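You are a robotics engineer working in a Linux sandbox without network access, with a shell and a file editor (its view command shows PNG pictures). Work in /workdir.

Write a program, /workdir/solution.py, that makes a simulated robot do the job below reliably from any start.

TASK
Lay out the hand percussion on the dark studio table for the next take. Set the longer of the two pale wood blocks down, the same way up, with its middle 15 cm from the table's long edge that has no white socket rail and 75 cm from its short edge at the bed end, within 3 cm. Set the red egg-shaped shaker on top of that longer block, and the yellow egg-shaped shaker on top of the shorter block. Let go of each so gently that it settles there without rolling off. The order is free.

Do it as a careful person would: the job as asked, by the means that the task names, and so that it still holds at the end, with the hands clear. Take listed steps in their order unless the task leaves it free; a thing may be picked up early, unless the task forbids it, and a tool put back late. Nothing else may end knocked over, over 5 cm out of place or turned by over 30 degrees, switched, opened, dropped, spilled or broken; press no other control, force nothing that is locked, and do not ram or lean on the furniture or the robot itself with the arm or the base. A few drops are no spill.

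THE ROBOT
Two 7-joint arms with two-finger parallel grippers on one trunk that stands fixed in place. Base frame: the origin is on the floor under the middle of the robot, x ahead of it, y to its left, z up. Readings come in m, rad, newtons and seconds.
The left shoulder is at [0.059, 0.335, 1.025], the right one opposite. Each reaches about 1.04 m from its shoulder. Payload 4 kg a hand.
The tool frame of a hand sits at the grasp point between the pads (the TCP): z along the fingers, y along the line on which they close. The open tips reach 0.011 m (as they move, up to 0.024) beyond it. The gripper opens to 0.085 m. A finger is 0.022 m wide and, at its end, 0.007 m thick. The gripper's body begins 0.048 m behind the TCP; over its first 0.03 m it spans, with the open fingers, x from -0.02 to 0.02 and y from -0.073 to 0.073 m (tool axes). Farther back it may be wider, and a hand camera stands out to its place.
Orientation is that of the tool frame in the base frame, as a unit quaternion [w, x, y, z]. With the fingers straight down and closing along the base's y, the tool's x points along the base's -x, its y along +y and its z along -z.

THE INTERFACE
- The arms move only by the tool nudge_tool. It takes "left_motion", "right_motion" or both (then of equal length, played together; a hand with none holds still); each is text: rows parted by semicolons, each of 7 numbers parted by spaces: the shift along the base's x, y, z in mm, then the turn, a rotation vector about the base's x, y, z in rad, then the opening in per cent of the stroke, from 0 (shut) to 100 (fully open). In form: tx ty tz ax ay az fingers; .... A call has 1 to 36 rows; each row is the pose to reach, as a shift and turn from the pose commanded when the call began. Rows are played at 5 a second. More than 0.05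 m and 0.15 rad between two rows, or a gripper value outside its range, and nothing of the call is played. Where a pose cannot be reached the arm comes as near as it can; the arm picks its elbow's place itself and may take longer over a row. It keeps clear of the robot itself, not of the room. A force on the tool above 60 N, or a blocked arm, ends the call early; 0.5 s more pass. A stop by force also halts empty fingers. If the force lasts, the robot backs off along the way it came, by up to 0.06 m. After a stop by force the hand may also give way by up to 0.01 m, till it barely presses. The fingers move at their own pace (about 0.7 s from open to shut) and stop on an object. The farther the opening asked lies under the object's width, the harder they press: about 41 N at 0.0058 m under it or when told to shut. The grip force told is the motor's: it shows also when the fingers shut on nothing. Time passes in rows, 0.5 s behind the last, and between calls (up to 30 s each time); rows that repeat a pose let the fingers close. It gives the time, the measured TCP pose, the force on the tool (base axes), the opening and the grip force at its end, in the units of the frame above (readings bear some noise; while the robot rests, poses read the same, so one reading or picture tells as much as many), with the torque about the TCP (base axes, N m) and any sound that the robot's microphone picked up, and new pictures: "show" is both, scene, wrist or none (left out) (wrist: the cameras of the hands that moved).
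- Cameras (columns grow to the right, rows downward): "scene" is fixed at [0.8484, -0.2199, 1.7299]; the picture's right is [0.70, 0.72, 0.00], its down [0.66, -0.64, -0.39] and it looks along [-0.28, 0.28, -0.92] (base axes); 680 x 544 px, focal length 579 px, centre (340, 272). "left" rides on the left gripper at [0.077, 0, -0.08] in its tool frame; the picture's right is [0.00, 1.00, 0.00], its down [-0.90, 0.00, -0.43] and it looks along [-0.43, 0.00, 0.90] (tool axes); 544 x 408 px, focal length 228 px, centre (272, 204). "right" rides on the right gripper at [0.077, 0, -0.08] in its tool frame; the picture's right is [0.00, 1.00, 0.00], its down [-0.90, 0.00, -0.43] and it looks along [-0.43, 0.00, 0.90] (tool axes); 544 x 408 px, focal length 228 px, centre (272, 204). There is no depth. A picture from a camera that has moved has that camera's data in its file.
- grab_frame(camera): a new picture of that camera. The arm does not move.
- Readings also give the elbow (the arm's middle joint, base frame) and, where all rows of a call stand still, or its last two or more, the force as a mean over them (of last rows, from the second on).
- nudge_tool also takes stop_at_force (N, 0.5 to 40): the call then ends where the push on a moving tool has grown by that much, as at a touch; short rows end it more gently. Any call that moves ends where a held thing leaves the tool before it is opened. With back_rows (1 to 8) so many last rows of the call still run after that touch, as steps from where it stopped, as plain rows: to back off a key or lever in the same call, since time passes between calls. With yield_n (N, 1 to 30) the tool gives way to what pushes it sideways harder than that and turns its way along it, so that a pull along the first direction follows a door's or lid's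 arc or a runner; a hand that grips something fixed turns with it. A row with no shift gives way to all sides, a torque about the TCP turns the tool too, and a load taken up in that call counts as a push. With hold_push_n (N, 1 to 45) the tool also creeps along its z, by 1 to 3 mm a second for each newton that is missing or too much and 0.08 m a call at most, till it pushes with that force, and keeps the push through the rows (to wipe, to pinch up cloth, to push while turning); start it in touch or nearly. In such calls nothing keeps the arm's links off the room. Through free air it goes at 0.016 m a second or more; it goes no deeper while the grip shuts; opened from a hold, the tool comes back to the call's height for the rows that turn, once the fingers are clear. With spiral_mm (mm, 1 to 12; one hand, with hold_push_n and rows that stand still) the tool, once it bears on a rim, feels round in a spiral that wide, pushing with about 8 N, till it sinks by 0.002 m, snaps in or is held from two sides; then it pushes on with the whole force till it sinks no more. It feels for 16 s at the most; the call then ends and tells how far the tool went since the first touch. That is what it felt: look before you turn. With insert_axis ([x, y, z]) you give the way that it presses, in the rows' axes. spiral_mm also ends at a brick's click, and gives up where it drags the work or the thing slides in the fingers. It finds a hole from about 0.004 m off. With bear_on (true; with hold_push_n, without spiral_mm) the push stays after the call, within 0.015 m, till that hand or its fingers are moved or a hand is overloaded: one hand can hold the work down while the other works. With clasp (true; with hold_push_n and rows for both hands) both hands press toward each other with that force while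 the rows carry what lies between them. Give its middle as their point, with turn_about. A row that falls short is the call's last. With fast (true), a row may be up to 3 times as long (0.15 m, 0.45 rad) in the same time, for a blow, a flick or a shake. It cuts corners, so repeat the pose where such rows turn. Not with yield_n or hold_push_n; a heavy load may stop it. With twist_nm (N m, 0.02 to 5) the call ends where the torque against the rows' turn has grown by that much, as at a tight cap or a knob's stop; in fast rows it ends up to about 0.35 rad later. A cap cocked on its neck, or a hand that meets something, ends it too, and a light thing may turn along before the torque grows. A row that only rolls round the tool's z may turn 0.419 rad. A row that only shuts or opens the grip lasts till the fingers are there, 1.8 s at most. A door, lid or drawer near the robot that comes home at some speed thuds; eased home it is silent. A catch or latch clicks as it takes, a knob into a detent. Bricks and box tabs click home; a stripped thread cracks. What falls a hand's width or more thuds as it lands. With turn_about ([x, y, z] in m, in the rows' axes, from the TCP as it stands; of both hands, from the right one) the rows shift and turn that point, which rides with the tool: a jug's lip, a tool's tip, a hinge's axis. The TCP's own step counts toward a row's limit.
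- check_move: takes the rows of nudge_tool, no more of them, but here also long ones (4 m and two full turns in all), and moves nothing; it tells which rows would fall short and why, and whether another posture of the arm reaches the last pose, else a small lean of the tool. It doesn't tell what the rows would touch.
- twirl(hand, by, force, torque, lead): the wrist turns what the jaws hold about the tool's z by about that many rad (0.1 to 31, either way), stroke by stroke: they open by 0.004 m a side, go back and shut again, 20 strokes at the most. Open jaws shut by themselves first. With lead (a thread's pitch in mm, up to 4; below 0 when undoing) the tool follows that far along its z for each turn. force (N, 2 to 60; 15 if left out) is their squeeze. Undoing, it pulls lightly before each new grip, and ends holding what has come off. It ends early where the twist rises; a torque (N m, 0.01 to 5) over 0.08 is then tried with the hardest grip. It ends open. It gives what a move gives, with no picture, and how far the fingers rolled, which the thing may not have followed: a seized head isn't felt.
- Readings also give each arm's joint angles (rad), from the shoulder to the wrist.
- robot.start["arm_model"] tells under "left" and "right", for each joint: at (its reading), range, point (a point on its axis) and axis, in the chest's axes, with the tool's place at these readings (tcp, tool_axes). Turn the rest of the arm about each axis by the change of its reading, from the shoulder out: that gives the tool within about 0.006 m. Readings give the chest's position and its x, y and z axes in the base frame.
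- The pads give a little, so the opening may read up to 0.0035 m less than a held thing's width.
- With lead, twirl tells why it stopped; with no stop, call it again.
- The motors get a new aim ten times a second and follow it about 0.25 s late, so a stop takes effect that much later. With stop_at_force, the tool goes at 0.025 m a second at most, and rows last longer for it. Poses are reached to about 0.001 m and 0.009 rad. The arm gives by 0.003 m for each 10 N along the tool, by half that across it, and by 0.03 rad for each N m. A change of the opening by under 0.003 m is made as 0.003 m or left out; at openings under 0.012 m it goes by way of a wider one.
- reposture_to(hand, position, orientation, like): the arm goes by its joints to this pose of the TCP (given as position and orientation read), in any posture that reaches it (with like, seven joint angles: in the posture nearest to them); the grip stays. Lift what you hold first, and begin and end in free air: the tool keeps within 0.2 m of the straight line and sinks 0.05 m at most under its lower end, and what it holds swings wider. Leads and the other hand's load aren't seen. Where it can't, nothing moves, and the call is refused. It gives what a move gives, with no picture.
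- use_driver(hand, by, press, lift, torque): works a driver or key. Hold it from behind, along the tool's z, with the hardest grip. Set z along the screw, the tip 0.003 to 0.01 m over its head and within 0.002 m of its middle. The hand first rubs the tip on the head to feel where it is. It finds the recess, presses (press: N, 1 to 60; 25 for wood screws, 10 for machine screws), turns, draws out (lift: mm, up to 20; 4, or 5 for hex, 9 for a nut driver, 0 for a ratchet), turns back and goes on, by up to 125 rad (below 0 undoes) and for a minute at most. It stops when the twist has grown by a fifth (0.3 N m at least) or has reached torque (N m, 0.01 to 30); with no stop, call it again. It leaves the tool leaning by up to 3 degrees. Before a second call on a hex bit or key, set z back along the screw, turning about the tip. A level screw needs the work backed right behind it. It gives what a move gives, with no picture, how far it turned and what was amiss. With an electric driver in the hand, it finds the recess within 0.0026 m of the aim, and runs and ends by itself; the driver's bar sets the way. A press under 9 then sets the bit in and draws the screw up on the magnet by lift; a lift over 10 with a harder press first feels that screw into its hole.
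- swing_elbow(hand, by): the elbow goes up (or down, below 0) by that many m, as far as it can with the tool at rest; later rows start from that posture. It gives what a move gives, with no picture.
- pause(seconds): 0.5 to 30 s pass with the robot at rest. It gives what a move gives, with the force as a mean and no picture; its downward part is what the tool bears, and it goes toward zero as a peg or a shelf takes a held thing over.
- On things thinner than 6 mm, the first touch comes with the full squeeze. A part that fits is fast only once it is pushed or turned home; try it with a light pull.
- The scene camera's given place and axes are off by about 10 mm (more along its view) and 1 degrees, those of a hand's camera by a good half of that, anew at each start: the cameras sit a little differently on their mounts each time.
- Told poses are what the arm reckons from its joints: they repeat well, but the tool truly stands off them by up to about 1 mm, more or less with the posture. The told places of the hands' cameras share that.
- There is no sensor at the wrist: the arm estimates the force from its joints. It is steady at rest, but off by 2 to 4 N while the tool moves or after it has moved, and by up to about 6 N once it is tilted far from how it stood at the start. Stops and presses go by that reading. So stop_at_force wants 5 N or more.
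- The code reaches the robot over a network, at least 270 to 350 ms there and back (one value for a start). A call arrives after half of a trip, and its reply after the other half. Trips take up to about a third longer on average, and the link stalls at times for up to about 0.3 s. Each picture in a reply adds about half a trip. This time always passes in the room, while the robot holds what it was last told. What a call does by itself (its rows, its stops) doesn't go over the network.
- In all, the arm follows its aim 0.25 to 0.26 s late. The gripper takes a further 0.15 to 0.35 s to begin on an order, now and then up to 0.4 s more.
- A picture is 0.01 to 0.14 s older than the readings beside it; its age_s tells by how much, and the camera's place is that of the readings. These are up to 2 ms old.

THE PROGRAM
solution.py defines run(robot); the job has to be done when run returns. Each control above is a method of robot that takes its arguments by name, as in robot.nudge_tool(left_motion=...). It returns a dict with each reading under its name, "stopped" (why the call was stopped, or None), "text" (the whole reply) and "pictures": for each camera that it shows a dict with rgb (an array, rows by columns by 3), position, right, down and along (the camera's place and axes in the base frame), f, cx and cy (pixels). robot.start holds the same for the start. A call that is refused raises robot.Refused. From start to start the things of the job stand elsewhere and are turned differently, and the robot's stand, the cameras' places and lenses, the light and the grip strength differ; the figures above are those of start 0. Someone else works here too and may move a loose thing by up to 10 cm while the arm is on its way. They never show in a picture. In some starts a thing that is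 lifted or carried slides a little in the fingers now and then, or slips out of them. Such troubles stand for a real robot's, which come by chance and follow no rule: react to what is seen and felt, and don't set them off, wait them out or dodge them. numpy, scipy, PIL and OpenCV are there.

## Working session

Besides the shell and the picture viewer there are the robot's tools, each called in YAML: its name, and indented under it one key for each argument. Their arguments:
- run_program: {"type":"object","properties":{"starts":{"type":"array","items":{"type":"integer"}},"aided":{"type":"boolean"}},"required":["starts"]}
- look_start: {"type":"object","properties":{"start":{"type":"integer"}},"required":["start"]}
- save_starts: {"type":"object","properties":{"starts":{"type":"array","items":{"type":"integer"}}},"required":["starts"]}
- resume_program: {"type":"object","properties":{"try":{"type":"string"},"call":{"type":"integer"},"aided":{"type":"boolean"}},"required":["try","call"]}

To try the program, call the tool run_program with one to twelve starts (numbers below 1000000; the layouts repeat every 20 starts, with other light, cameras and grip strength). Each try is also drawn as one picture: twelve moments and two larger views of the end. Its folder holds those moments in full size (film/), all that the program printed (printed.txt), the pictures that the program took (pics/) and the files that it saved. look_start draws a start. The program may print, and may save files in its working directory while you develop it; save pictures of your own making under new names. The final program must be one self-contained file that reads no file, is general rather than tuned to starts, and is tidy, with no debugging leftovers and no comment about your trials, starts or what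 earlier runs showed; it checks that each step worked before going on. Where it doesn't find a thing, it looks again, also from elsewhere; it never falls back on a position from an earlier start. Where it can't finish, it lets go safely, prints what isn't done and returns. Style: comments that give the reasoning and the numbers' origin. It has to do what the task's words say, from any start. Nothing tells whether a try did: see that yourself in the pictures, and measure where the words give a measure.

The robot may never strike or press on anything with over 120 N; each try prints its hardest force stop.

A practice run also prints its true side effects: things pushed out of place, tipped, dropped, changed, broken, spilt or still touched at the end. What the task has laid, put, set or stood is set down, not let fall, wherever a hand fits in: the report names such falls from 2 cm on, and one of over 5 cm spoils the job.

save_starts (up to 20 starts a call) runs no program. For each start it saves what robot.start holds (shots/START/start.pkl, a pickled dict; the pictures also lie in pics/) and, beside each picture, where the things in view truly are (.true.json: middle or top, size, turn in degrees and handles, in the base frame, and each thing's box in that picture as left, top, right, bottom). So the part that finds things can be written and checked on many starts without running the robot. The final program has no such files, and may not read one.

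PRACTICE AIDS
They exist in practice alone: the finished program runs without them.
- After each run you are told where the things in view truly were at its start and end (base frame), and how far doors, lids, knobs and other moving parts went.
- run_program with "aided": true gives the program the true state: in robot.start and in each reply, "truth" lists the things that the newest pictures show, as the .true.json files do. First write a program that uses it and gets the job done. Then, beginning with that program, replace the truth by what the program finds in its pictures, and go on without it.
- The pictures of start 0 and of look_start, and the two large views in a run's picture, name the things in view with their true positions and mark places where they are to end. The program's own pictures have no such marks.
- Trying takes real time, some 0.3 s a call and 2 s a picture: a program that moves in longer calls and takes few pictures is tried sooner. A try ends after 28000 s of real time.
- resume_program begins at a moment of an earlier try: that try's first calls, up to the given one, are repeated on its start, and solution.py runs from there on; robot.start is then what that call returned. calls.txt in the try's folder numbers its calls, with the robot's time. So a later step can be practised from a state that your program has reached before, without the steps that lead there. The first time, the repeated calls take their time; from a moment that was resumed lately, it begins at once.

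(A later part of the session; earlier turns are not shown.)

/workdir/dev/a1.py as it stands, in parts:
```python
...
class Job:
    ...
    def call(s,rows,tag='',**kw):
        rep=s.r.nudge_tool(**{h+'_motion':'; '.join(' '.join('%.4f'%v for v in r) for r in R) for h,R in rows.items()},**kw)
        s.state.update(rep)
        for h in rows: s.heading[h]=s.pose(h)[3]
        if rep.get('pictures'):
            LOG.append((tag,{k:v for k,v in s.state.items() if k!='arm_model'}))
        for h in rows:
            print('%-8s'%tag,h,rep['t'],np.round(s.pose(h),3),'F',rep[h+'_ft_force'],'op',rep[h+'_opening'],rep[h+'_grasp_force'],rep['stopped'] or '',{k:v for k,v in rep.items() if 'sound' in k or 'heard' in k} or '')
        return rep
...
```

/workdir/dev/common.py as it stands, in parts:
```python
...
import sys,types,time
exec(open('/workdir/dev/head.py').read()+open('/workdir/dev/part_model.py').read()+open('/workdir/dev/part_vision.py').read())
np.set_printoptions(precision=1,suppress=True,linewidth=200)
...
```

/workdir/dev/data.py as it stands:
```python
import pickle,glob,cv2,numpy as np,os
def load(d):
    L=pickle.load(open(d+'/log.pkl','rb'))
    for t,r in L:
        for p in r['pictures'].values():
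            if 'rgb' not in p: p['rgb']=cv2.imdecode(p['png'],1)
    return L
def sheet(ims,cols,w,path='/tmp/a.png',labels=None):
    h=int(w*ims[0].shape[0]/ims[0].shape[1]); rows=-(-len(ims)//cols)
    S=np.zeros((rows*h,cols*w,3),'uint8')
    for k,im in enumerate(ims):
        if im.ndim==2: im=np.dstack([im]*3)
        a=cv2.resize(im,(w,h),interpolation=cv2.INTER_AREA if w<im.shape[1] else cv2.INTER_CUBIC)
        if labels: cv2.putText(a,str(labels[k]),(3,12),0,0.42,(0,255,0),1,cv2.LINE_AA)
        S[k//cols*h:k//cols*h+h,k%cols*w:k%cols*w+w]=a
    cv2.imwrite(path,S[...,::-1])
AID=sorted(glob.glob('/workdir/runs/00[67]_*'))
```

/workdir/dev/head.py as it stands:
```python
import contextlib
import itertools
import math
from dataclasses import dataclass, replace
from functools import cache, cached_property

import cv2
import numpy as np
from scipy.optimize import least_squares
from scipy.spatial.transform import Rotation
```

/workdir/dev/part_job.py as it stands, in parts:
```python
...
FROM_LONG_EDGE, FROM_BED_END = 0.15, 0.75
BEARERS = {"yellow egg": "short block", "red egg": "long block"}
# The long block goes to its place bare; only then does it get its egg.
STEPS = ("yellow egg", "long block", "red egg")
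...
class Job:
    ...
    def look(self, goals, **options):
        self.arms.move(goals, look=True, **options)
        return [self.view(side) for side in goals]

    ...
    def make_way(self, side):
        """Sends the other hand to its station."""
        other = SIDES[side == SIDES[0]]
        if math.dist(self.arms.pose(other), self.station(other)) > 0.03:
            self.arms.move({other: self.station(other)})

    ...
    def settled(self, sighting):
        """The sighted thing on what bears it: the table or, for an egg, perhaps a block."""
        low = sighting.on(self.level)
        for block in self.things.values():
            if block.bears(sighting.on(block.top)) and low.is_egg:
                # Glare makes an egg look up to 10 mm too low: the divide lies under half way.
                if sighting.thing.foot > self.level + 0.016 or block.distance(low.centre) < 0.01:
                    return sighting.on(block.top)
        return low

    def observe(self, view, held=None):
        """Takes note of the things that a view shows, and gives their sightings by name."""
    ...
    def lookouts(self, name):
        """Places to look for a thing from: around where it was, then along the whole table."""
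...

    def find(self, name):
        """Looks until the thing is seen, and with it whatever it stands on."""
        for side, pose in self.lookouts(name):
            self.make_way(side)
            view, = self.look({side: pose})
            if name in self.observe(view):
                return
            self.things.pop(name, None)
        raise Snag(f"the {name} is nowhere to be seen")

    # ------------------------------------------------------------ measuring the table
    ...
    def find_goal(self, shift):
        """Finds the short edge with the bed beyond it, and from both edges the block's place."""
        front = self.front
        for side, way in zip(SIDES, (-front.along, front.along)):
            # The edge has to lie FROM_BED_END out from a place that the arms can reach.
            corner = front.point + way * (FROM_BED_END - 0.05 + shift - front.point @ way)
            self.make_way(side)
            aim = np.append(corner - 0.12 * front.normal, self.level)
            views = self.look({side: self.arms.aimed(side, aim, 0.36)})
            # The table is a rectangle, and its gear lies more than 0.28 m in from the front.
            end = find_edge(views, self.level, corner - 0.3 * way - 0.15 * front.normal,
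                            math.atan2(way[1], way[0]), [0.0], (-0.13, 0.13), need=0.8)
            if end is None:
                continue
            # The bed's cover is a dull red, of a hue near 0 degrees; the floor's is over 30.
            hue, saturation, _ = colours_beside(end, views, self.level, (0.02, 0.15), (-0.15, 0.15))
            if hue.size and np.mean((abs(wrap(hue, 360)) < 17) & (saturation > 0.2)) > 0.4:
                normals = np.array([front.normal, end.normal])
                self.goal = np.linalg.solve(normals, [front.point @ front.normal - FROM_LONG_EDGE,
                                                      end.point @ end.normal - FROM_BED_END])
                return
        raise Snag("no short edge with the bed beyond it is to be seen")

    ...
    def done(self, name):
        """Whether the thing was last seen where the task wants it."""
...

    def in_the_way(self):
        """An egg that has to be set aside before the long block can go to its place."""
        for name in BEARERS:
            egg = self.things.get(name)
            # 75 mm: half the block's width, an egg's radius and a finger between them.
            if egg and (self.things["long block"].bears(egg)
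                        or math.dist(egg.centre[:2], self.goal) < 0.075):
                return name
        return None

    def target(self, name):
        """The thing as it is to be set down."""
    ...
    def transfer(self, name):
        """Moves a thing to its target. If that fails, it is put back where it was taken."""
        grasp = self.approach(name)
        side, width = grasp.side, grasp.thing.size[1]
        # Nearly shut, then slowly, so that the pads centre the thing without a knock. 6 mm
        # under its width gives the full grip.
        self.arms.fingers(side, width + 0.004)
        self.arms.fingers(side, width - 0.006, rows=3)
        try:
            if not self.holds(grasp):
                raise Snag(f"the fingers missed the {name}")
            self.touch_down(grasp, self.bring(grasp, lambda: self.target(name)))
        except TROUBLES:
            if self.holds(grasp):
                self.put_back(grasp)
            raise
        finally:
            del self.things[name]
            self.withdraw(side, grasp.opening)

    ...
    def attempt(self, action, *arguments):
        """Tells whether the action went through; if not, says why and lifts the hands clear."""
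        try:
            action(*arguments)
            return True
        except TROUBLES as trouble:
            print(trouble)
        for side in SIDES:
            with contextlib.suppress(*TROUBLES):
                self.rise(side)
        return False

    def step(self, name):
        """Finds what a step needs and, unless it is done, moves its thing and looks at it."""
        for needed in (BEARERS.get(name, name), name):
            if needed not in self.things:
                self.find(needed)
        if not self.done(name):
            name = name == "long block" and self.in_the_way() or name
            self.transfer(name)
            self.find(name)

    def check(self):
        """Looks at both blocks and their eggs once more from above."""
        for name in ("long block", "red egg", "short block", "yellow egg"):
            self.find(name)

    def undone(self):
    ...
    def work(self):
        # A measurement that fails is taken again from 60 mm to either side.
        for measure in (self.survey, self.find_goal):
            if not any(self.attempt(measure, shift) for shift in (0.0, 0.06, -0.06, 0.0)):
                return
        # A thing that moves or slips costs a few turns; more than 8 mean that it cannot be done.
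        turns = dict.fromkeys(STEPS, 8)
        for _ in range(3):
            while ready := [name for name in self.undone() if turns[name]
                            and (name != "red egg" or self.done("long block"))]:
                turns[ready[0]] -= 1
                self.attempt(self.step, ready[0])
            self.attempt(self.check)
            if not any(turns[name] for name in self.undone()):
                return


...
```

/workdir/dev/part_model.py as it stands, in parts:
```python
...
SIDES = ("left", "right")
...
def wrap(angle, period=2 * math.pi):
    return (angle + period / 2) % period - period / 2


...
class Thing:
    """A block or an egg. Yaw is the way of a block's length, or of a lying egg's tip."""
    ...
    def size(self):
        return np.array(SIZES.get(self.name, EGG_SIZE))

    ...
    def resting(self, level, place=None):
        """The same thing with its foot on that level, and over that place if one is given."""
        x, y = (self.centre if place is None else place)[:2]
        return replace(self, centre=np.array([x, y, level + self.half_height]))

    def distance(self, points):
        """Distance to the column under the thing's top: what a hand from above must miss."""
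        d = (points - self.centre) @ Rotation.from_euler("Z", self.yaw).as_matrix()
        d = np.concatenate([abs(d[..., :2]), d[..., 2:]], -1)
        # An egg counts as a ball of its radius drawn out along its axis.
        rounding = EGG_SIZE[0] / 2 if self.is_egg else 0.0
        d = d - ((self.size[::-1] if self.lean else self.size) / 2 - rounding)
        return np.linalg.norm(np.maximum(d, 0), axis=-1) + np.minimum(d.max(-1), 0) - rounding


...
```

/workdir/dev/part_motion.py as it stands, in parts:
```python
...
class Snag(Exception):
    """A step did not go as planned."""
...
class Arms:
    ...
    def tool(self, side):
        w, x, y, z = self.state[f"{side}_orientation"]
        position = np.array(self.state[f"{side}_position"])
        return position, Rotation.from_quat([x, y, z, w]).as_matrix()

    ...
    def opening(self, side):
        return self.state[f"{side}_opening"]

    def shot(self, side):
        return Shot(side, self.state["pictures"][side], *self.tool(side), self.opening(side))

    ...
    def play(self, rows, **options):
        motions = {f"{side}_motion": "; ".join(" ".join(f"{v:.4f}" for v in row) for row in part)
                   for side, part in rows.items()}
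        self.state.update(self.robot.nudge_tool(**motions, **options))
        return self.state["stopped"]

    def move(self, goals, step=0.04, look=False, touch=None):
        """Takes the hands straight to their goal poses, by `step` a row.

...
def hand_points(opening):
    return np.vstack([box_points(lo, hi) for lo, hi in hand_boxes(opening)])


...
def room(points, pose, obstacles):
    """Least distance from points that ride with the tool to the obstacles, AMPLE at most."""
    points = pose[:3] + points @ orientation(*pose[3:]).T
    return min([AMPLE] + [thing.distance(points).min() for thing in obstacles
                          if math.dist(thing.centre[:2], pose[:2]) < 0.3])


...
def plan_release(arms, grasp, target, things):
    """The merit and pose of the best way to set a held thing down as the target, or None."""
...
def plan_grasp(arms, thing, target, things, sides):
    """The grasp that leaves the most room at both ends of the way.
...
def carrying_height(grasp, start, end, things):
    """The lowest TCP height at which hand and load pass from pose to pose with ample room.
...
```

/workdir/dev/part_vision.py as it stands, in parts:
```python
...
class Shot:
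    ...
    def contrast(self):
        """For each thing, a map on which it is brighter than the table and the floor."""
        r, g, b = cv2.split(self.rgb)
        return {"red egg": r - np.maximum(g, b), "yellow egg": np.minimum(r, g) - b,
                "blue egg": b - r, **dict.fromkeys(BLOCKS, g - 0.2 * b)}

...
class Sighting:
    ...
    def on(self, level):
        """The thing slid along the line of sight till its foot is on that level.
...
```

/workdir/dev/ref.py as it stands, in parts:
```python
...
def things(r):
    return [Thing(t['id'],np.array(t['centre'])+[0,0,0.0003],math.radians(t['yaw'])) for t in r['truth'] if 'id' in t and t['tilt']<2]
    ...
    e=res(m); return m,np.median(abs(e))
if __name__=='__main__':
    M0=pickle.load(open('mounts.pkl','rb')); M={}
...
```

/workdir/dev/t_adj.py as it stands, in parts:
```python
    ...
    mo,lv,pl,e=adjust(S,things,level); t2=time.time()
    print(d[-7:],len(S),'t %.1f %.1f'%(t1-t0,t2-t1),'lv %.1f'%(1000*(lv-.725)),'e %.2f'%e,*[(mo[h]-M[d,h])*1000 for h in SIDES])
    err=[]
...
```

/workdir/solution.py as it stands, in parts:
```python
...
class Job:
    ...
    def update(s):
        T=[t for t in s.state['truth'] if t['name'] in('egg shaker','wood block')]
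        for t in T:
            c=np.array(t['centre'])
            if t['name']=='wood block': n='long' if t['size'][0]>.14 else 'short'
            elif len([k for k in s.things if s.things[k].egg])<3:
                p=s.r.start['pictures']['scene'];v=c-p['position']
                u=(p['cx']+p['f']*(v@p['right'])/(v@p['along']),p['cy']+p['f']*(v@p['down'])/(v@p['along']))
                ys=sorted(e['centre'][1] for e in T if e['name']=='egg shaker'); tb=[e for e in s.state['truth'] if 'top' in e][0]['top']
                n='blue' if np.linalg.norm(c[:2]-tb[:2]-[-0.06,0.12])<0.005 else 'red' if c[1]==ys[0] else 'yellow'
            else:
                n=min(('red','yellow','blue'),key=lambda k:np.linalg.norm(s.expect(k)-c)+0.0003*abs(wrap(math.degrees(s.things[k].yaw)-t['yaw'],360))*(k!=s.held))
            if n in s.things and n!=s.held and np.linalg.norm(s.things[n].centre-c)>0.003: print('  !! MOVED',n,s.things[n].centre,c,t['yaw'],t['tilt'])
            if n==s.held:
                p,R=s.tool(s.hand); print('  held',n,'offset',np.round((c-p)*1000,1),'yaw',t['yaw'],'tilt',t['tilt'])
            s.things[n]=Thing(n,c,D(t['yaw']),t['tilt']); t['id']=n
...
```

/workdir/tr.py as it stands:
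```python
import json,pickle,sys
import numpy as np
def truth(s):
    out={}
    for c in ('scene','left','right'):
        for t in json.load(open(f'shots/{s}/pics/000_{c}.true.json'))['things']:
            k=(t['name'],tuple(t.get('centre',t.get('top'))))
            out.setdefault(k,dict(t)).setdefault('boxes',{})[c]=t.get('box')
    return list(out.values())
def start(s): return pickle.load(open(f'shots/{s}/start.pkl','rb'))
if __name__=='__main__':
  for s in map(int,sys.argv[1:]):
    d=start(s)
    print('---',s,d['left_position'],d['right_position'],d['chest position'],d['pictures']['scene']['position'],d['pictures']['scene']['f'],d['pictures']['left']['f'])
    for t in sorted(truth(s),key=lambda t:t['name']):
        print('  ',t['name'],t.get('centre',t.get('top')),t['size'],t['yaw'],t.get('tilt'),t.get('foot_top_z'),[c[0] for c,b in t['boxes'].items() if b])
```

```bash
cd /workdir/dev
python - <<'E'
def sub(f,*pairs):
    s=open(f).read()
    for a,b in pairs:
        assert a in s,(f,a)
        s=s.replace(a,b)
    open(f,'w').write(s)
sub('part_model.py',('''    def distance(self, points):''','''    def bears(self, other, margin=0.0):
        """Whether this is a block with that egg on its top, so far in from the rim."""
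        offset = (other.centre - self.centre) @ self.axes
        return bool(other.is_egg and not self.is_egg and abs(other.foot - self.top) < 0.005
                    and np.all(abs(offset[:2]) < self.size[:2] / 2 - margin))

    def shift_from(self, other):
        """How far the ends of this thing lie from those of the other, at most."""
        turn = abs(wrap(self.yaw - other.yaw, math.pi)) * (not self.is_round)
        return (math.dist(self.centre, other.centre)
                + (turn + abs(self.lean - other.lean)) * self.size.max() / 2)

    def distance(self, points):'''))
sub('part_motion.py',('''        self.state.update(self.robot.nudge_tool(**motions, **options))
''','''        try:
            self.state.update(self.robot.nudge_tool(**motions, **options))
        except self.robot.Refused as refusal:
            raise Snag(f"a move was refused: {refusal}") from refusal
'''))
sub('part_job.py',('except TROUBLES','except Snag'),('suppress(*TROUBLES)','suppress(Snag)'),
('''            if block.bears(sighting.on(block.top)) and low.is_egg:''','''            if sighting.view.calibrated and block.bears(sighting.on(block.top)):'''),
('''    def find(self, name):
        """Looks until the thing is seen, and with it whatever it stands on."""
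        for side, pose in self.lookouts(name):
            self.make_way(side)
            view, = self.look({side: pose})
            if name in self.observe(view):
                return
            self.things.pop(name, None)
        raise Snag(f"the {name} is nowhere to be seen")
''','''    def find(self, name, *others):
        """Looks until the thing is seen, and then for those others that did not show with it."""
        for side, pose in self.lookouts(name):
            self.make_way(side)
            seen = self.observe(*self.look({side: pose}))
            if name in seen:
                break
            self.things.pop(name, None)
        else:
            raise Snag(f"the {name} is nowhere to be seen")
        for other in set(others) - seen.keys():
            self.find(other)
'''),
('''[0.0], (-0.13, 0.13), need=0.8)''','''np.radians([-1, 0, 1]), (-0.13, 0.13),
                            need=0.8)'''),
('''    def in_the_way(self):
        """An egg that has to be set aside before the long block can go to its place."""
        for name in BEARERS:
            egg = self.things.get(name)
            # 75 mm: half the block's width, an egg's radius and a finger between them.
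            if egg and (self.things["long block"].bears(egg)
                        or math.dist(egg.centre[:2], self.goal) < 0.075):
                return name
        return None
''','''    def red_in_the_way(self):
        """Whether the red egg has to be set aside before the long block can go to its place."""
        egg = self.things.get("red egg")
        # 75 mm: half the block's width, an egg's radius and a finger between them.
        return egg and (self.things["long block"].bears(egg)
                        or math.dist(egg.centre[:2], self.goal) < 0.075)
'''),
('''        if not self.done(name):
            name = name == "long block" and self.in_the_way() or name
            self.transfer(name)
            self.find(name)

    def check(self):
        """Looks at both blocks and their eggs once more from above."""
        for name in ("long block", "red egg", "short block", "yellow egg"):
            self.find(name)
''','''        if self.done(name):
            return
        if name == "long block" and self.red_in_the_way():
            name = "red egg"
        self.transfer(name)
        self.find(name, BEARERS.get(name, name))
'''),
('''            self.attempt(self.check)
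''','''            # Something may have been moved since: look at both pairs once more from above.
            for pair in BEARERS.items():
                self.attempt(self.find, *pair)
'''))
E
cat > tail_dev.py <<'E'


# ======== development recorder
import pickle, time, traceback
class Rec:
    def __init__(s, robot):
        s.r = robot; s.start = robot.start; s.Refused = robot.Refused; s.log = [('start', {}, dict(robot.start))]
    def nudge_tool(s, **k):
        rep = s.r.nudge_tool(**k)
        st = [f.name for f in traceback.extract_stack() if f.name not in ('nudge_tool', 'play', 'attempt', 'run', '_run', 'work', '<module>', '<genexpr>', 'look', 'move')]
        s.log.append(('/'.join(st[-4:]), k, dict(rep)))
        if rep['stopped'] and 'touch_down' not in st: print('   STOP', rep['t'], st[-3:], rep['stopped'])
        return rep
_run = run
def run(robot):
    rec = Rec(robot); t0 = time.process_time()
    try: _run(rec)
    finally:
        print('t', rec.log[-1][2]['t'], 'calls', len(rec.log), 'cpu %.0f' % (time.process_time() - t0))
        out = []
        for tag, k, r in rec.log:
            r = dict(r); r['pictures'] = {c: {**{a: b for a, b in p.items() if a != 'rgb'}, 'png': cv2.imencode('.png', p['rgb'])[1]} for c, p in (r.get('pictures') or {}).items()}
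            out.append((tag, k, r))
        pickle.dump(out, open('log.pkl', 'wb'))
E
cat > build.sh <<'E'
cd /workdir/dev
python - "$@" <<'P'
import sys
parts=[open(f).read().strip('\n') for f in ('head.py','part_model.py','part_vision.py','part_motion.py','part_job.py')]
s=parts[0]+'\n\n'+'\n\n\n'.join(parts[1:])+'\n'
open('clean.py','w').write(s)
open('../solution.py','w').write(s+''.join(open(f).read() for f in sys.argv[1:]))
P
python -c "import ast;ast.parse(open('/workdir/solution.py').read())"; wc -l clean.py
E
bash build.sh tail_dev.py; python -m pyflakes clean.py 2>&1 | head
cat > t_plan.py <<'E'
import sys,time,types; sys.path.insert(0,'/workdir')
import os; os.chdir('/workdir')
import tr
from clean import *
np.set_printoptions(precision=3,suppress=True,linewidth=200)
for s in range(20):
    st=tr.start(s); T=tr.truth(s); job=Job(types.SimpleNamespace(start=st)); job.level=.725
    tb=[t for t in T if 'top' in t and 'table' in t['name']][0]['top']; job.goal=np.array([tb[0]+.02,tb[1]+.01])
    E=sorted([t for t in T if t['name']=='egg shaker'],key=lambda t:t['centre'][1])
    for t in T:
        c=np.array(t.get('centre',[0,0,0]))
        if t['name']=='wood block': n='long block' if t['size'][0]>.14 else 'short block'
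        elif t['name']=='egg shaker': n='blue egg' if np.linalg.norm(c[:2]-tb[:2]-[-0.06,0.12])<0.005 else 'red egg' if t is E[0] else 'yellow egg'
        else: continue
        job.things[n]=Thing(n,c,math.radians(t['yaw'])).resting(.725)
    o=[]; t0=time.time()
    for n in STEPS:
        th=job.things[n]; tg=job.target(n); g=plan_grasp(job.arms,th,tg,job.things.values(),SIDES); r=plan_release(job.arms,g,tg,job.things.values())
        h=carrying_height(g,g.pose,r[1],job.things.values())
        o.append('%s %.3f hd %4.0f->%4.0f t%2.0f room %4.1f %4.1f lift %.0f'%(g.side[0],g.opening,*np.degrees([g.pose[3],r[1][3],g.pose[4]]),1000*room(hand_points(g.opening),g.pose,[t for t in job.things.values() if t is not th]),1000*r[0],1000*(h-g.pose[2])))
        job.things[n]=replace(tg,yaw=tg.yaw+r[1][3]-g.pose[3])
    print(s,' | '.join(o),'%.1fs'%(time.time()-t0))
E
python t_plan.py
```

```text
1176 clean.py
python3.13: No module named pyflakes
0 l 0.068 hd  -10-> -10 t25 room 15.0 15.0 lift 60 | r 0.085 hd   20->  20 t25 room 15.0 15.0 lift 70 | r 0.068 hd   10->  10 t25 room 15.0 15.0 lift 60 0.2s
1 l 0.068 hd   -0->   0 t25 room 15.0 15.0 lift 60 | r 0.085 hd   20->  20 t25 room 15.0 15.0 lift 70 | r 0.068 hd   10->  10 t25 room 15.0 15.0 lift 60 0.2s
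2 l 0.068 hd  -10-> -10 t25 room 15.0 15.0 lift 60 | r 0.085 hd   20->  20 t25 room 15.0 15.0 lift 70 | r 0.068 hd   20->  20 t25 room 15.0 15.0 lift 60 0.2s
3 l 0.068 hd  -10-> -10 t30 room 15.0 15.0 lift 60 | r 0.085 hd   20->  20 t25 room 15.0 15.0 lift 70 | r 0.068 hd   20->  20 t25 room 15.0 15.0 lift 60 0.2s
4 l 0.068 hd  -40-> -40 t25 room 15.0 15.0 lift 60 | r 0.085 hd   20->  20 t25 room 15.0 15.0 lift 70 | r 0.068 hd   20->  20 t25 room 15.0 15.0 lift 60 0.2s
5 l 0.068 hd  -10-> -10 t25 room 15.0 15.0 lift 60 | r 0.085 hd   20->  20 t25 room 15.0 15.0 lift 60 | r 0.068 hd   10->  10 t35 room 15.0 15.0 lift 60 0.2s
6 l 0.068 hd   -0->   0 t25 room 15.0 15.0 lift 60 | r 0.085 hd   20->  20 t25 room 15.0 15.0 lift 70 | r 0.068 hd   20->  20 t25 room 15.0 15.0 lift 60 0.2s
7 l 0.068 hd  -10-> -10 t25 room 15.0 15.0 lift 60 | r 0.085 hd   20->  20 t25 room 15.0 15.0 lift 70 | r 0.068 hd    0->  20 t25 room 15.0 14.3 lift 60 0.2s
8 l 0.068 hd  -10-> -10 t25 room 15.0 15.0 lift 60 | r 0.085 hd   20->  20 t25 room 15.0 15.0 lift 70 | r 0.068 hd   10->  10 t25 room 15.0 15.0 lift 60 0.2s
9 l 0.068 hd   10->  10 t25 room 15.0 15.0 lift 60 | r 0.085 hd   20->  20 t25 room 15.0 15.0 lift 70 | r 0.068 hd   10->  10 t25 room 15.0 15.0 lift 60 0.2s
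10 l 0.068 hd  -10-> -10 t25 room 15.0 15.0 lift 60 | r 0.085 hd   20->  20 t25 room 15.0 15.0 lift 40 | r 0.068 hd   10->  10 t25 room 15.0 15.0 lift 60 0.1s
11 l 0.068 hd  -10-> -10 t25 room 15.0 15.0 lift 60 | r 0.085 hd   20->  20 t25 room 15.0 15.0 lift 70 | r 0.068 hd   10->  10 t25 room 15.0 15.0 lift 60 0.2s
12 l 0.068 hd   10->  10 t25 room 15.0 15.0 lift 60 | r 0.085 hd   20->  20 t25 room 15.0 15.0 lift 70 | r 0.068 hd   20->  20 t25 room 15.0 15.0 lift 60 0.1s
13 l 0.068 hd  -20-> -20 t25 room 15.0 15.0 lift 70 | r 0.085 hd   20->  20 t30 room 15.0 15.0 lift 40 | r 0.068 hd   10->  20 t30 room 15.0 14.7 lift 60 0.2s
14 l 0.068 hd    0->   0 t25 room 15.0 15.0 lift 60 | r 0.085 hd   20->  20 t25 room 15.0 15.0 lift 45 | r 0.068 hd   10->  10 t25 room 15.0 15.0 lift 60 0.2s
15 l 0.068 hd   -0->   0 t25 room 15.0 15.0 lift 60 | r 0.085 hd   20->  20 t25 room 15.0 15.0 lift 60 | r 0.068 hd   10->  10 t35 room 15.0 15.0 lift 60 0.2s
16 l 0.068 hd   10->  10 t25 room 15.0 15.0 lift 60 | r 0.085 hd   20->  20 t25 room 15.0 15.0 lift 70 | r 0.068 hd   10->  10 t25 room 15.0 15.0 lift 60 0.1s
17 l 0.068 hd  -30-> -30 t25 room 15.0 15.0 lift 70 | r 0.085 hd   20->  20 t25 room 15.0 15.0 lift 70 | r 0.068 hd   20->  20 t25 room 15.0 15.0 lift 60 0.2s
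18 l 0.056 hd   40->  40 t25 room  5.8 15.0 lift 60 | r 0.085 hd   20->  20 t25 room 15.0 15.0 lift 70 | r 0.068 hd    0->  -0 t25 room 15.0 15.0 lift 60 0.2s
19 l 0.068 hd  -10-> -10 t25 room 15.0 15.0 lift 60 | r 0.085 hd   20->  20 t25 room 15.0 15.0 lift 70 | r 0.068 hd   10->  10 t25 room 15.0 15.0 lift 60 0.2s
```

run_program:
  starts: [0,18,11]
  aided: true

```text
start 0: the program ran to its end; ended at 165 s after 58 calls; force stops 0; side effects: none; picture: runs/008_start0/film.png
truly, at the start (base frame, m): wood block middle [0.697, -0.288, 0.746], turned 20.0 degrees; studio table front top [0.73, 0.01, 0.725], turned 0.0 degrees; egg shaker middle [0.692, -0.166, 0.752], turned -46.0 degrees; egg shaker middle [0.853, 0.191, 0.752], turned 40.0 degrees; wood block middle [0.73, 0.411, 0.746], turned 25.0 degrees; egg shaker middle [0.67, 0.13, 0.752], turned 0.0 degrees
truly, at the end (base frame, m): wood block middle [0.75, 0.018, 0.746], turned 21.0 degrees; studio table front top [0.73, 0.01, 0.725], turned 0.0 degrees; egg shaker middle [0.75, 0.02, 0.795], turned -48.0 degrees; egg shaker middle [0.73, 0.411, 0.795], turned 40.0 degrees; wood block middle [0.73, 0.411, 0.746], turned 25.0 degrees; egg shaker middle [0.67, 0.13, 0.752], turned 0.0 degrees; rechargeable battery middle [0.897, -0.429, 0.735], turned -90.0 degrees; cassette middle [0.915, 0.39, 0.731], turned -86.0 degrees; rechargeable battery middle [0.925, -0.429, 0.735], turned -90.0 degrees; purple instrument cable plug middle [0.941, -0.335, 0.731], turned -91.0 degrees; drum machine step eight button middle [0.923, 0.512, 0.768], slid to -0.0 (shut 0.0, open 0.003); red patch cable plug middle [0.929, 0.236, 0.729], turned -91.0 degrees; purple instrument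 cable plug middle [0.941, -0.265, 0.731], turned 91.0 degrees; parts tray middle [0.925, -0.46, 0.734], turned -90.0 degrees; drum machine step seven button middle [0.923, 0.54, 0.768], slid to -0.0 (shut 0.0, open 0.003); nine volt battery middle [0.925, -0.495, 0.737], turned 0.0 degrees
truly, parts that move: drum machine step eight button slides from 0 (shut) to 3 (open) mm: -0 at the start, -0 to -0 on the way, -0 at the end; drum machine step seven button slides from 0 (shut) to 3 (open) mm: -0 at the start, -0 to -0 on the way, -0 at the end; drum machine step one button slides from 0 (shut) to 3 (open) mm: -0 at the start, -0 to -0 on the way, -0 at the end; drum machine step two button slides from 0 (shut) to 3 (open) mm: -0 at the start, -0 to -0 on the way, -0 at the end; drum machine step three button slides from 0 (shut) to 3 (open) mm: -0 at the start, -0 to -0 on the way, -0 at the end; drum machine step four button slides from 0 (shut) to 3 (open) mm: -0 at the start, -0 to -0 on the way, -0 at the end; drum machine step five button slides from 0 (shut) to 3 (open) mm: -0 at the start, -0 to -0 on the way, -0 at the end; drum machine step six button slides from 0 (shut) to 3 (open) mm: -0 at the start, -0 to -0 on the way, -0 at the end
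done: the yellow egg is on the short block
done: the long block is at its place
done: the red egg is on the long block
t 164.7 calls 59 cpu 11

start 18: the program ran to its end; ended at 156 s after 60 calls; force stops 0; side effects: none; picture: runs/008_start18/film.png
truly, at the start (base frame, m): wood block middle [0.769, -0.469, 0.746], turned 20.0 degrees; studio table front top [0.78, -0.04, 0.725], turned 0.0 degrees; egg shaker middle [0.77, -0.293, 0.752], turned 119.0 degrees; egg shaker middle [0.816, 0.173, 0.752], turned 7.0 degrees; wood block middle [0.79, 0.25, 0.746], turned 0.0 degrees; egg shaker middle [0.72, 0.08, 0.752], turned 0.0 degrees
truly, at the end (base frame, m): wood block middle [0.801, -0.026, 0.746], turned 23.0 degrees; studio table front top [0.78, -0.04, 0.725], turned 0.0 degrees; egg shaker middle [0.8, -0.027, 0.795], turned 118.0 degrees; egg shaker middle [0.79, 0.249, 0.795], turned 7.0 degrees; wood block middle [0.79, 0.25, 0.746], turned 0.0 degrees; egg shaker middle [0.72, 0.08, 0.752], turned 0.0 degrees; cassette middle [0.965, 0.34, 0.731], turned -86.0 degrees; rechargeable battery middle [0.947, -0.479, 0.735], turned -90.0 degrees; purple instrument cable plug middle [0.991, -0.315, 0.731], turned 91.0 degrees
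truly, parts that move: drum machine step eight button slides from 0 (shut) to 3 (open) mm: -0 at the start, -0 to -0 on the way, -0 at the end; drum machine step seven button slides from 0 (shut) to 3 (open) mm: -0 at the start, -0 to -0 on the way, -0 at the end; drum machine step one button slides from 0 (shut) to 3 (open) mm: -0 at the start, -0 to -0 on the way, -0 at the end; drum machine step two button slides from 0 (shut) to 3 (open) mm: -0 at the start, -0 to -0 on the way, -0 at the end; drum machine step three button slides from 0 (shut) to 3 (open) mm: -0 at the start, -0 to -0 on the way, -0 at the end; drum machine step four button slides from 0 (shut) to 3 (open) mm: -0 at the start, -0 to -0 on the way, -0 at the end; drum machine step five button slides from 0 (shut) to 3 (open) mm: -0 at the start, -0 to -0 on the way, -0 at the end; drum machine step six button slides from 0 (shut) to 3 (open) mm: -0 at the start, -0 to -0 on the way, -0 at the end
the long block is not where it was
done: the yellow egg is on the short block
done: the long block is at its place
done: the red egg is on the long block
t 155.4 calls 61 cpu 12

start 11: the program ran to its end; ended at 166 s after 60 calls; force stops 0; side effects: none; picture: runs/008_start11/film.png
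truly, at the start (base frame, m): wood block middle [0.757, -0.275, 0.746], turned 20.0 degrees; studio table front top [0.73, 0.01, 0.725], turned 0.0 degrees; egg shaker middle [0.724, -0.164, 0.752], turned 45.0 degrees; egg shaker middle [0.742, 0.218, 0.752], turned -116.0 degrees; wood block middle [0.784, 0.392, 0.746], turned -88.0 degrees; egg shaker middle [0.67, 0.13, 0.752], turned 0.0 degrees
truly, at the end (base frame, m): wood block middle [0.751, 0.021, 0.746], turned 20.0 degrees; studio table front top [0.73, 0.01, 0.725], turned 0.0 degrees; egg shaker middle [0.75, 0.022, 0.795], turned 44.0 degrees; egg shaker middle [0.784, 0.392, 0.795], turned -117.0 degrees; wood block middle [0.784, 0.392, 0.746], turned -87.0 degrees; egg shaker middle [0.67, 0.13, 0.752], turned 0.0 degrees; rechargeable battery middle [0.897, -0.429, 0.735], turned -90.0 degrees; cassette middle [0.915, 0.39, 0.731], turned -86.0 degrees; rechargeable battery middle [0.925, -0.429, 0.735], turned -90.0 degrees; purple instrument cable plug middle [0.941, -0.335, 0.731], turned -91.0 degrees; drum machine step eight button middle [0.923, 0.512, 0.768], slid to -0.0 (shut 0.0, open 0.003); red patch cable plug middle [0.929, 0.236, 0.729], turned -91.0 degrees; purple instrument cable plug middle [0.941, -0.265, 0.731], turned 91.0 degrees; parts tray middle [0.925, -0.46, 0.734], turned -90.0 degrees; drum machine step seven button middle [0.923, 0.54, 0.768], slid to -0.0 (shut 0.0, open 0.003); nine volt battery middle [0.925, -0.495, 0.737], turned 0.0 degrees
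truly, parts that move: drum machine step eight button slides from 0 (shut) to 3 (open) mm: -0 at the start, -0 to -0 on the way, -0 at the end; drum machine step seven button slides from 0 (shut) to 3 (open) mm: -0 at the start, -0 to -0 on the way, -0 at the end; drum machine step one button slides from 0 (shut) to 3 (open) mm: -0 at the start, -0 to -0 on the way, -0 at the end; drum machine step two button slides from 0 (shut) to 3 (open) mm: -0 at the start, -0 to -0 on the way, -0 at the end; drum machine step three button slides from 0 (shut) to 3 (open) mm: -0 at the start, -0 to -0 on the way, -0 at the end; drum machine step four button slides from 0 (shut) to 3 (open) mm: -0 at the start, -0 to -0 on the way, -0 at the end; drum machine step five button slides from 0 (shut) to 3 (open) mm: -0 at the start, -0 to -0 on the way, -0 at the end; drum machine step six button slides from 0 (shut) to 3 (open) mm: -0 at the start, -0 to -0 on the way, -0 at the end
the left hand fell short
done: the yellow egg is on the short block
done: the long block is at its place
done: the red egg is on the long block
t 166.1 calls 61 cpu 10
```

```bash
cd /workdir/dev; cat > replay.py <<'E'
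import sys,pickle,glob,importlib
import clean as C
from clean import *
from data import sheet
np.set_printoptions(precision=1,suppress=True,linewidth=220)
def load(d):
    L=pickle.load(open(d+'/log.pkl','rb'))
    for t,k,r in L:
        for p in r['pictures'].values(): p['rgb']=cv2.imdecode(p['png'],1)
    return L
class End(BaseException): pass
class Bot:
    class Refused(Exception): pass
    def __init__(s,L): s.L=L; s.i=0; s.start=L[0][2]
    def nudge_tool(s,**k):
        s.i+=1
        if s.i>=len(s.L): raise End
        return s.L[s.i][2]
def true_things(r): return [t for t in r.get('truth',[]) if t['name'] in('egg shaker','wood block')]
def err(r,th):
    T=[t for t in true_things(r) if (t['name']=='egg shaker')==th.is_egg]
    if not T: return None
    t=min(T,key=lambda t:math.dist(t['centre'],th.centre)); return (th.centre-t['centre'])*1000
def replay(d,verbose=True):
    L=load(d); bot=Bot(L); job=Job(bot); obs=job.observe; rec=[]
    def observe(view,held=None):
        seen=obs(view,held); tag,k,r=L[bot.i]
        rec.append((tag,view,seen,dict(job.things),r))
        if verbose: print(bot.i,r['t'],tag[-28:],view.shot.side[0],*['%s q%.2f%s'%(n[:3]+('*' if job.things[n].lean else ''),s.quality,err(r,job.things[n])) for n,s in seen.items()])
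        return seen
    job.observe=observe
    try: job.work()
    except End: print('log ends')
    return job,rec,L
def calls(d,a=0,b=999):
    for i,(tag,k,r) in enumerate(pickle.load(open(d+'/log.pkl','rb'))):
        if a<=i<=b and k:
            for h in SIDES:
                if h+'_motion' in k:
                    w,x,y,z=r[h+'_orientation']; A=Rotation.from_quat([x,y,z,w]).as_matrix()
                    print(i,r['t'],tag[-30:],h[0],'rows',k[h+'_motion'].count(';')+1,r[h+'_position'],'%.1f %.1f'%(math.degrees(math.atan2(A[0,1],-A[1,1])),math.degrees(math.atan2(A[2,0],-A[2,2]))),'F',r[h+'_ft_force'],r[h+'_opening'],r[h+'_grasp_force'],(r['stopped'] or '')[:60])
if __name__=='__main__':
    d=glob.glob('/workdir/runs/'+sys.argv[2])[0]
    if sys.argv[1]=='r': job,rec,L=replay(d); print(job.level,1000*job.goal)
    else: calls(d,*map(int,sys.argv[3:]))
E
python replay.py r 008_start11; python replay.py c 008_start11
```

```text
1 6.1 ule_as_main/_run_code/survey l sho q1.00[-0.3  7.3 15.5] yel q0.97[ 1.4 15.2 15.5] blu q0.99[ 5.1 19.1 15.5]
1 6.1 ule_as_main/_run_code/survey r lon q1.00[-11.3  -4.7  15.5] red q0.97[-10.  -11.4  15.5]
2 12.5 ule_as_main/_run_code/survey l sho q1.00[-6.4  4.  15.5] yel q0.89[-4.2 13.2 15.5] blu q0.95[-0.3 17.7 15.5]
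2 12.5 ule_as_main/_run_code/survey r lon q1.00[-4.5 -2.4 15.5] red q0.97[-3.2 -8.9 15.5]
3 16.3 ule_as_main/_run_code/survey l sho q1.00[-8.3  3.2 15.5] yel q0.70[-5.8 11.2 15.5] blu q0.94[-2.2 15.3 15.5]
3 16.3 ule_as_main/_run_code/survey r lon q1.00[-20.7   2.4  15.5] red q0.91[-19.5  -5.8  15.5]
4 21.6 ule_as_main/_run_code/survey l sho q1.00[ 4.7 -3.2 15.5] yel q1.00[ 7.   6.8 15.5] blu q0.96[11.5 11.8 15.5]
4 21.6 ule_as_main/_run_code/survey r lon q1.00[-7.9 10.6 15.5] red q0.94[-6.2  3.2 15.5]
5 24.8 ule_as_main/_run_code/survey l sho q1.00[ 2.3  2.1 15.5] yel q0.90[ 4.8 11.6 15.5] blu q0.98[ 9.7 16.9 15.5]
5 24.8 ule_as_main/_run_code/survey r lon q1.00[-8.6  2.7 15.5] red q0.96[-7.  -4.5 15.5]
8 35.5 _code/step/transfer/approach l sho q1.00[-1.4  2.3  0.7] yel q0.83[-1.   0.8  0.7]
10 38.5 _code/step/transfer/approach l sho q1.00[-1.4  3.   0.7] yel q0.98[-1.2  0.4  0.7]
11 42.2 _code/step/transfer/approach l yel q1.00[-1.4 -0.1  0.7]
15 49.8 step/transfer/bring/carry l sho q0.90[-1.7  0.4  0.7]
21 63.1 _as_main/_run_code/step/find l sho q0.88[-0.2  0.6  0.7] yel q0.69[-0.9  0.1  0.7] blu q0.98[-0.6  0.1  0.7]
23 67.5 _code/step/transfer/approach r lon q1.00[-1.2  0.4  0.7] red q0.98[-1.   1.2  0.7]
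25 70.5 _code/step/transfer/approach r lon q1.00[-1.1  0.3  0.7] red q0.98[-1.4  1.9  0.7]
26 74.4 _code/step/transfer/approach r lon q0.97[-0.7  0.8  0.7] red q1.00[-1.   2.   0.7]
30 83.2 step/transfer/bring/carry r red q0.97[-2.4 -3.1  0.7] blu q0.98[-1.3  2.   0.7]
37 103.7 _as_main/_run_code/step/find l lon q1.00[-1.2  0.9  0.7] red q0.98[-0.4  0.7  0.7] blu q0.90[-1.   1.   0.7]
39 110.5 _code/step/transfer/approach r lon q1.00[-0.8  1.3  0.7] red q0.94[-1.1  0.1  0.7] blu q0.75[0.2 2.  0.7]
41 114.4 _code/step/transfer/approach r lon q1.00[-1.1  3.5  0.7] red q1.00[-1.2  0.4  0.7]
42 118.1 _code/step/transfer/approach r red q0.97[-1.1  0.6  0.7]
46 126.2 step/transfer/bring/carry r lon q1.00[-1.2  0.1  0.7] blu q0.97[-1.5  2.   0.7]
53 144.2 _as_main/_run_code/step/find l lon q0.95[-1.   0.6  0.7] red q0.93[-0.3 -0.2  0.7] blu q0.92[-0.8  0.8  0.7]
54 147.7 odule_as_main/_run_code/find l sho q0.93[-0.7  0.6  0.7] blu q0.98[-0.9 -0.1  0.7]
the left hand fell short
56 153.7 odule_as_main/_run_code/find l lon q0.96[-1.1  0.7  0.7] red q0.94[-0.5 -0.1  0.7] blu q0.95[-0.7  0.7  0.7]
57 157.2 _as_main/_run_code/step/find l sho q0.92[-0.5  0.5  0.7] yel q0.67[  3.1 -19.5   0.7] blu q0.97[-0.6 -0.1  0.7]
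58 159.0 odule_as_main/_run_code/find l sho q0.97[-0.5  0.5  0.7] yel q0.66[-1.2  0.   0.7] blu q0.96[-0.8 -0.4  0.7]
59 162.4 odule_as_main/_run_code/find l lon q0.96[-0.8  0.6  0.7] red q0.94[-0.1 -0.3  0.7] blu q0.90[-0.5  0.7  0.7]
0.7252232365658479 [749.6  20. ]
1 6.1 odule_as_main/_run_code/survey l rows 27 [0.6396, 0.3352, 1.0305] -0.2 25.0 F [1.5, -0.3, -0.7] 0.085 0.2 
1 6.1 odule_as_main/_run_code/survey r rows 27 [0.6399, -0.3351, 1.0301] 0.0 25.2 F [1.0, -1.3, 1.2] 0.085 0.0 
2 12.5 odule_as_main/_run_code/survey l rows 9 [0.7176, 0.2374, 0.9775] 55.3 10.1 F [-0.9, 1.2, 0.2] 0.085 0.0 
2 12.5 odule_as_main/_run_code/survey r rows 9 [0.7124, -0.251, 0.9776] 55.1 10.1 F [0.9, -1.5, 0.2] 0.085 0.1 
3 16.3 odule_as_main/_run_code/survey l rows 11 [0.5477, 0.2601, 0.9189] 0.1 50.2 F [0.6, -2.1, 1.0] 0.085 0.1 
3 16.3 odule_as_main/_run_code/survey r rows 11 [0.5439, -0.2273, 0.9192] 0.0 49.8 F [0.2, -1.9, -1.4] 0.085 0.0 
4 21.6 odule_as_main/_run_code/survey l rows 10 [0.6858, 0.3301, 0.9353] -55.0 24.8 F [0.6, -0.9, 1.8] 0.085 0.0 
4 21.6 odule_as_main/_run_code/survey r rows 10 [0.6817, -0.1586, 0.9352] -55.3 24.8 F [-0.1, -1.6, 1.2] 0.085 0.0 
5 24.8 odule_as_main/_run_code/survey l rows 9 [0.6946, 0.2606, 0.9451] 0.2 11.9 F [2.8, 0.4, 0.1] 0.085 0.0 
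5 24.8 odule_as_main/_run_code/survey r rows 9 [0.6905, -0.2271, 0.9464] 0.5 12.5 F [0.9, -0.5, 0.7] 0.085 0.0 
6 27.9 n/_run_code/find_goal/make_way r rows 4 [0.6397, -0.3354, 1.0152] -0.1 24.7 F [0.8, -1.0, 1.3] 0.085 0.1 
7 31.5 le_as_main/_run_code/find_goal l rows 13 [0.6249, 0.7, 0.9805] -0.5 24.8 F [1.5, -0.2, 0.1] 0.085 0.1 
8 35.5 un_code/step/transfer/approach l rows 14 [0.7389, 0.2192, 0.8832] -9.6 25.0 F [0.6, -1.8, 1.3] 0.0683 0.0 
9 36.8 un_code/step/transfer/approach l rows 1 [0.7389, 0.2193, 0.8834] -10.2 25.0 F [2.6, -1.2, 1.6] 0.0683 0.1 
10 38.5 un_code/step/transfer/approach l rows 4 [0.7384, 0.2193, 0.8182] -10.1 25.0 F [0.3, -0.8, 0.2] 0.0683 0.0 
11 42.2 un_code/step/transfer/approach l rows 13 [0.7386, 0.2188, 0.7583] -9.9 25.0 F [1.1, -0.1, 0.6] 0.0683 0.1 
12 44.0 run_code/step/transfer/fingers l rows 1 [0.7385, 0.2191, 0.7582] -9.9 25.0 F [1.1, -0.1, 0.5] 0.0464 0.1 
13 45.5 run_code/step/transfer/fingers l rows 3 [0.7385, 0.2191, 0.7584] -9.9 25.0 F [1.1, -0.1, 0.6] 0.0402 17.0 
14 47.2 step/transfer/bring/carry l rows 4 [0.7382, 0.2189, 0.8184] -9.9 25.0 F [1.7, 0.9, 0.2] 0.0402 16.5 
15 49.8 step/transfer/bring/carry l rows 9 [0.7312, 0.4045, 0.8179] -10.0 24.9 F [1.0, -1.5, 0.2] 0.0402 17.7 
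16 51.7 step/transfer/bring/carry l rows 4 [0.7799, 0.3924, 0.818] -9.9 24.9 F [1.5, -1.5, 0.6] 0.0402 16.7 
17 52.9 step/transfer/touch_down/carry l rows 2 [0.7797, 0.3939, 0.8094] -10.0 25.1 F [2.1, -1.5, 0.8] 0.0402 17.1 
18 56.6 step/transfer/touch_down/carry l rows 21 [0.7798, 0.3926, 0.8016] -9.9 25.2 F [0.2, -0.9, 1.5] 0.0402 17.1 stopped in row 14 (left hand): the force on the tool changed
19 59.4 step/transfer/withdraw/fingers l rows 5 [0.7798, 0.3925, 0.8015] -9.9 25.2 F [0.4, -0.8, 1.0] 0.0683 0.0 
20 61.5 step/transfer/withdraw/rise l rows 6 [0.7797, 0.3928, 0.8851] -10.1 25.1 F [1.4, 1.2, 0.3] 0.0683 0.1 
21 63.1 le_as_main/_run_code/step/find l rows 4 [0.6991, 0.3925, 0.8906] -0.1 25.2 F [0.4, -0.6, 0.1] 0.0683 0.1 
22 65.5 tep/transfer/approach/make_way l rows 4 [0.6403, 0.3359, 1.0141] 0.2 25.0 F [1.5, 0.5, 0.1] 0.0683 0.1 
23 67.5 un_code/step/transfer/approach r rows 6 [0.7528, -0.2768, 0.8788] 19.5 25.1 F [1.1, -1.5, -0.4] 0.085 0.1 
24 68.8 un_code/step/transfer/approach r rows 1 [0.7527, -0.276, 0.8794] 19.5 25.1 F [0.7, -1.0, -0.5] 0.085 0.1 
25 70.5 un_code/step/transfer/approach r rows 4 [0.7526, -0.2757, 0.8145] 20.0 24.6 F [0.8, -0.7, 0.2] 0.085 0.1 
26 74.4 un_code/step/transfer/approach r rows 14 [0.7528, -0.2753, 0.7542] 19.5 25.1 F [0.6, -1.3, 0.5] 0.085 0.0 
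27 76.1 run_code/step/transfer/fingers r rows 1 [0.7529, -0.2754, 0.7546] 19.5 25.1 F [0.6, -1.3, 0.5] 0.0644 0.0 
28 77.9 run_code/step/transfer/fingers r rows 3 [0.7528, -0.2759, 0.7547] 19.5 25.2 F [-0.5, -1.5, 3.8] 0.0601 22.5 
29 79.8 step/transfer/bring/carry r rows 5 [0.753, -0.2751, 0.8237] 19.6 25.1 F [1.1, -1.5, -2.6] 0.0601 23.4 
30 83.2 step/transfer/bring/carry r rows 13 [0.6989, 0.0022, 0.8233] 19.6 25.1 F [0.3, -1.2, -1.8] 0.0601 22.5 
31 85.3 step/transfer/bring/carry r rows 4 [0.7463, 0.0174, 0.8248] 19.9 24.9 F [0.2, -1.8, -2.1] 0.0601 23.0 
32 88.9 step/transfer/touch_down/carry r rows 13 [0.7463, 0.0195, 0.762] 19.5 24.8 F [-0.2, -1.4, -2.5] 0.0601 22.9 
33 92.2 step/transfer/touch_down/carry r rows 20 [0.7465, 0.0194, 0.7546] 19.7 25.1 F [-0.3, -1.2, -0.5] 0.0601 22.8 stopped in row 12 (right hand): the force on the tool change
34 95.0 step/transfer/withdraw/fingers r rows 5 [0.7466, 0.0193, 0.7548] 19.7 25.1 F [-0.2, -2.3, 0.5] 0.085 0.1 
35 97.7 step/transfer/withdraw/rise r rows 9 [0.746, 0.0191, 0.885] 19.8 25.1 F [1.1, -1.2, 0.2] 0.085 0.1 
36 100.7 _run_code/step/find/make_way r rows 10 [0.6402, -0.3359, 1.0152] 0.0 25.0 F [1.0, -1.3, 0.1] 0.085 0.0 
37 103.7 le_as_main/_run_code/step/find l rows 10 [0.6665, 0.019, 0.8902] -0.1 24.8 F [0.2, -0.3, 0.5] 0.0683 0.0 
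38 107.5 tep/transfer/approach/make_way l rows 9 [0.6395, 0.336, 1.0157] -0.2 25.0 F [2.0, -1.7, 1.8] 0.0683 0.1 
39 110.5 un_code/step/transfer/approach r rows 7 [0.7212, -0.1648, 0.883] 9.9 25.3 F [1.4, -2.3, 0.1] 0.0683 0.0 
40 112.6 un_code/step/transfer/approach r rows 1 [0.7203, -0.1629, 0.8836] 10.0 24.8 F [1.2, -2.3, -0.3] 0.0683 0.0 
41 114.4 un_code/step/transfer/approach r rows 4 [0.7202, -0.1647, 0.8179] 10.1 24.7 F [0.6, 0.0, 0.1] 0.0683 0.1 
42 118.1 un_code/step/transfer/approach r rows 13 [0.7205, -0.1647, 0.7582] 10.1 25.1 F [1.1, -0.7, 1.0] 0.0683 0.0 
43 120.0 run_code/step/transfer/fingers r rows 1 [0.7206, -0.1645, 0.7586] 10.1 25.1 F [1.1, -0.7, 1.0] 0.0464 0.1 
44 121.8 run_code/step/transfer/fingers r rows 3 [0.7207, -0.1645, 0.7587] 9.9 25.2 F [1.1, -0.7, 3.1] 0.0413 17.5 
45 123.5 step/transfer/bring/carry r rows 4 [0.7204, -0.1638, 0.8177] 10.0 25.2 F [0.8, -0.9, 0.5] 0.0413 16.6 
46 126.2 step/transfer/bring/carry r rows 9 [0.6985, 0.015, 0.8185] 9.9 25.2 F [0.8, -0.7, -0.1] 0.0413 17.0 
47 128.0 step/transfer/bring/carry r rows 4 [0.7475, 0.0208, 0.8181] 10.1 24.8 F [0.5, -1.2, 0.0] 0.0413 17.6 
48 129.3 step/transfer/touch_down/carry r rows 2 [0.747, 0.0205, 0.8085] 9.9 25.3 F [1.0, -1.3, -1.0] 0.0413 17.2 
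49 132.6 step/transfer/touch_down/carry r rows 20 [0.7469, 0.0207, 0.8018] 9.9 25.3 F [0.6, -2.2, 0.7] 0.0413 17.2 stopped in row 12 (right hand): the force on the tool change
50 135.4 step/transfer/withdraw/fingers r rows 5 [0.7469, 0.0205, 0.8019] 10.0 24.9 F [0.9, -2.1, 0.3] 0.0686 0.1 
51 137.6 step/transfer/withdraw/rise r rows 6 [0.7466, 0.0205, 0.8849] 10.0 24.8 F [0.9, -2.4, 0.3] 0.0686 0.0 
52 141.2 _run_code/step/find/make_way r rows 10 [0.6412, -0.3339, 1.0149] 0.0 25.2 F [0.5, -2.0, 1.1] 0.0686 0.0 
53 144.2 le_as_main/_run_code/step/find l rows 10 [0.6661, 0.0202, 0.8898] -0.1 25.0 F [2.6, -0.7, 0.7] 0.0683 0.0 
54 147.7 _module_as_main/_run_code/find l rows 11 [0.7036, 0.3924, 0.8905] -0.1 25.0 F [1.1, -0.6, -0.4] 0.0683 0.1 
55 150.7 _module_as_main/_run_code/find l rows 7 [0.7098, 0.3385, 0.9682] 34.7 25.3 F [0.9, 0.9, 1.3] 0.0683 0.1 
56 153.7 _module_as_main/_run_code/find l rows 10 [0.6693, 0.0221, 0.8901] 0.2 24.8 F [1.5, -0.7, 1.6] 0.0683 0.0 
57 157.2 le_as_main/_run_code/step/find l rows 11 [0.7031, 0.3926, 0.8909] 0.1 25.0 F [0.5, -0.8, 0.2] 0.0683 0.1 
58 159.0 _module_as_main/_run_code/find l rows 2 [0.7071, 0.3722, 0.8891] -0.3 24.8 F [2.3, -1.0, 1.2] 0.0683 0.1 
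59 162.4 _module_as_main/_run_code/find l rows 10 [0.6693, 0.0212, 0.8906] 0.1 25.1 F [1.6, -1.1, 0.8] 0.0683 0.1 
60 166.1 _run_module_as_main/_run_code l rows 9 [0.6401, 0.336, 1.0151] 0.1 25.0 F [-0.1, -0.8, 0.8] 0.0683 0.0 
60 166.1 _run_module_as_main/_run_code r rows 9 [0.6391, -0.3363, 1.0151] 0.0 25.2 F [0.9, -1.1, 1.1] 0.0686 0.0 
```

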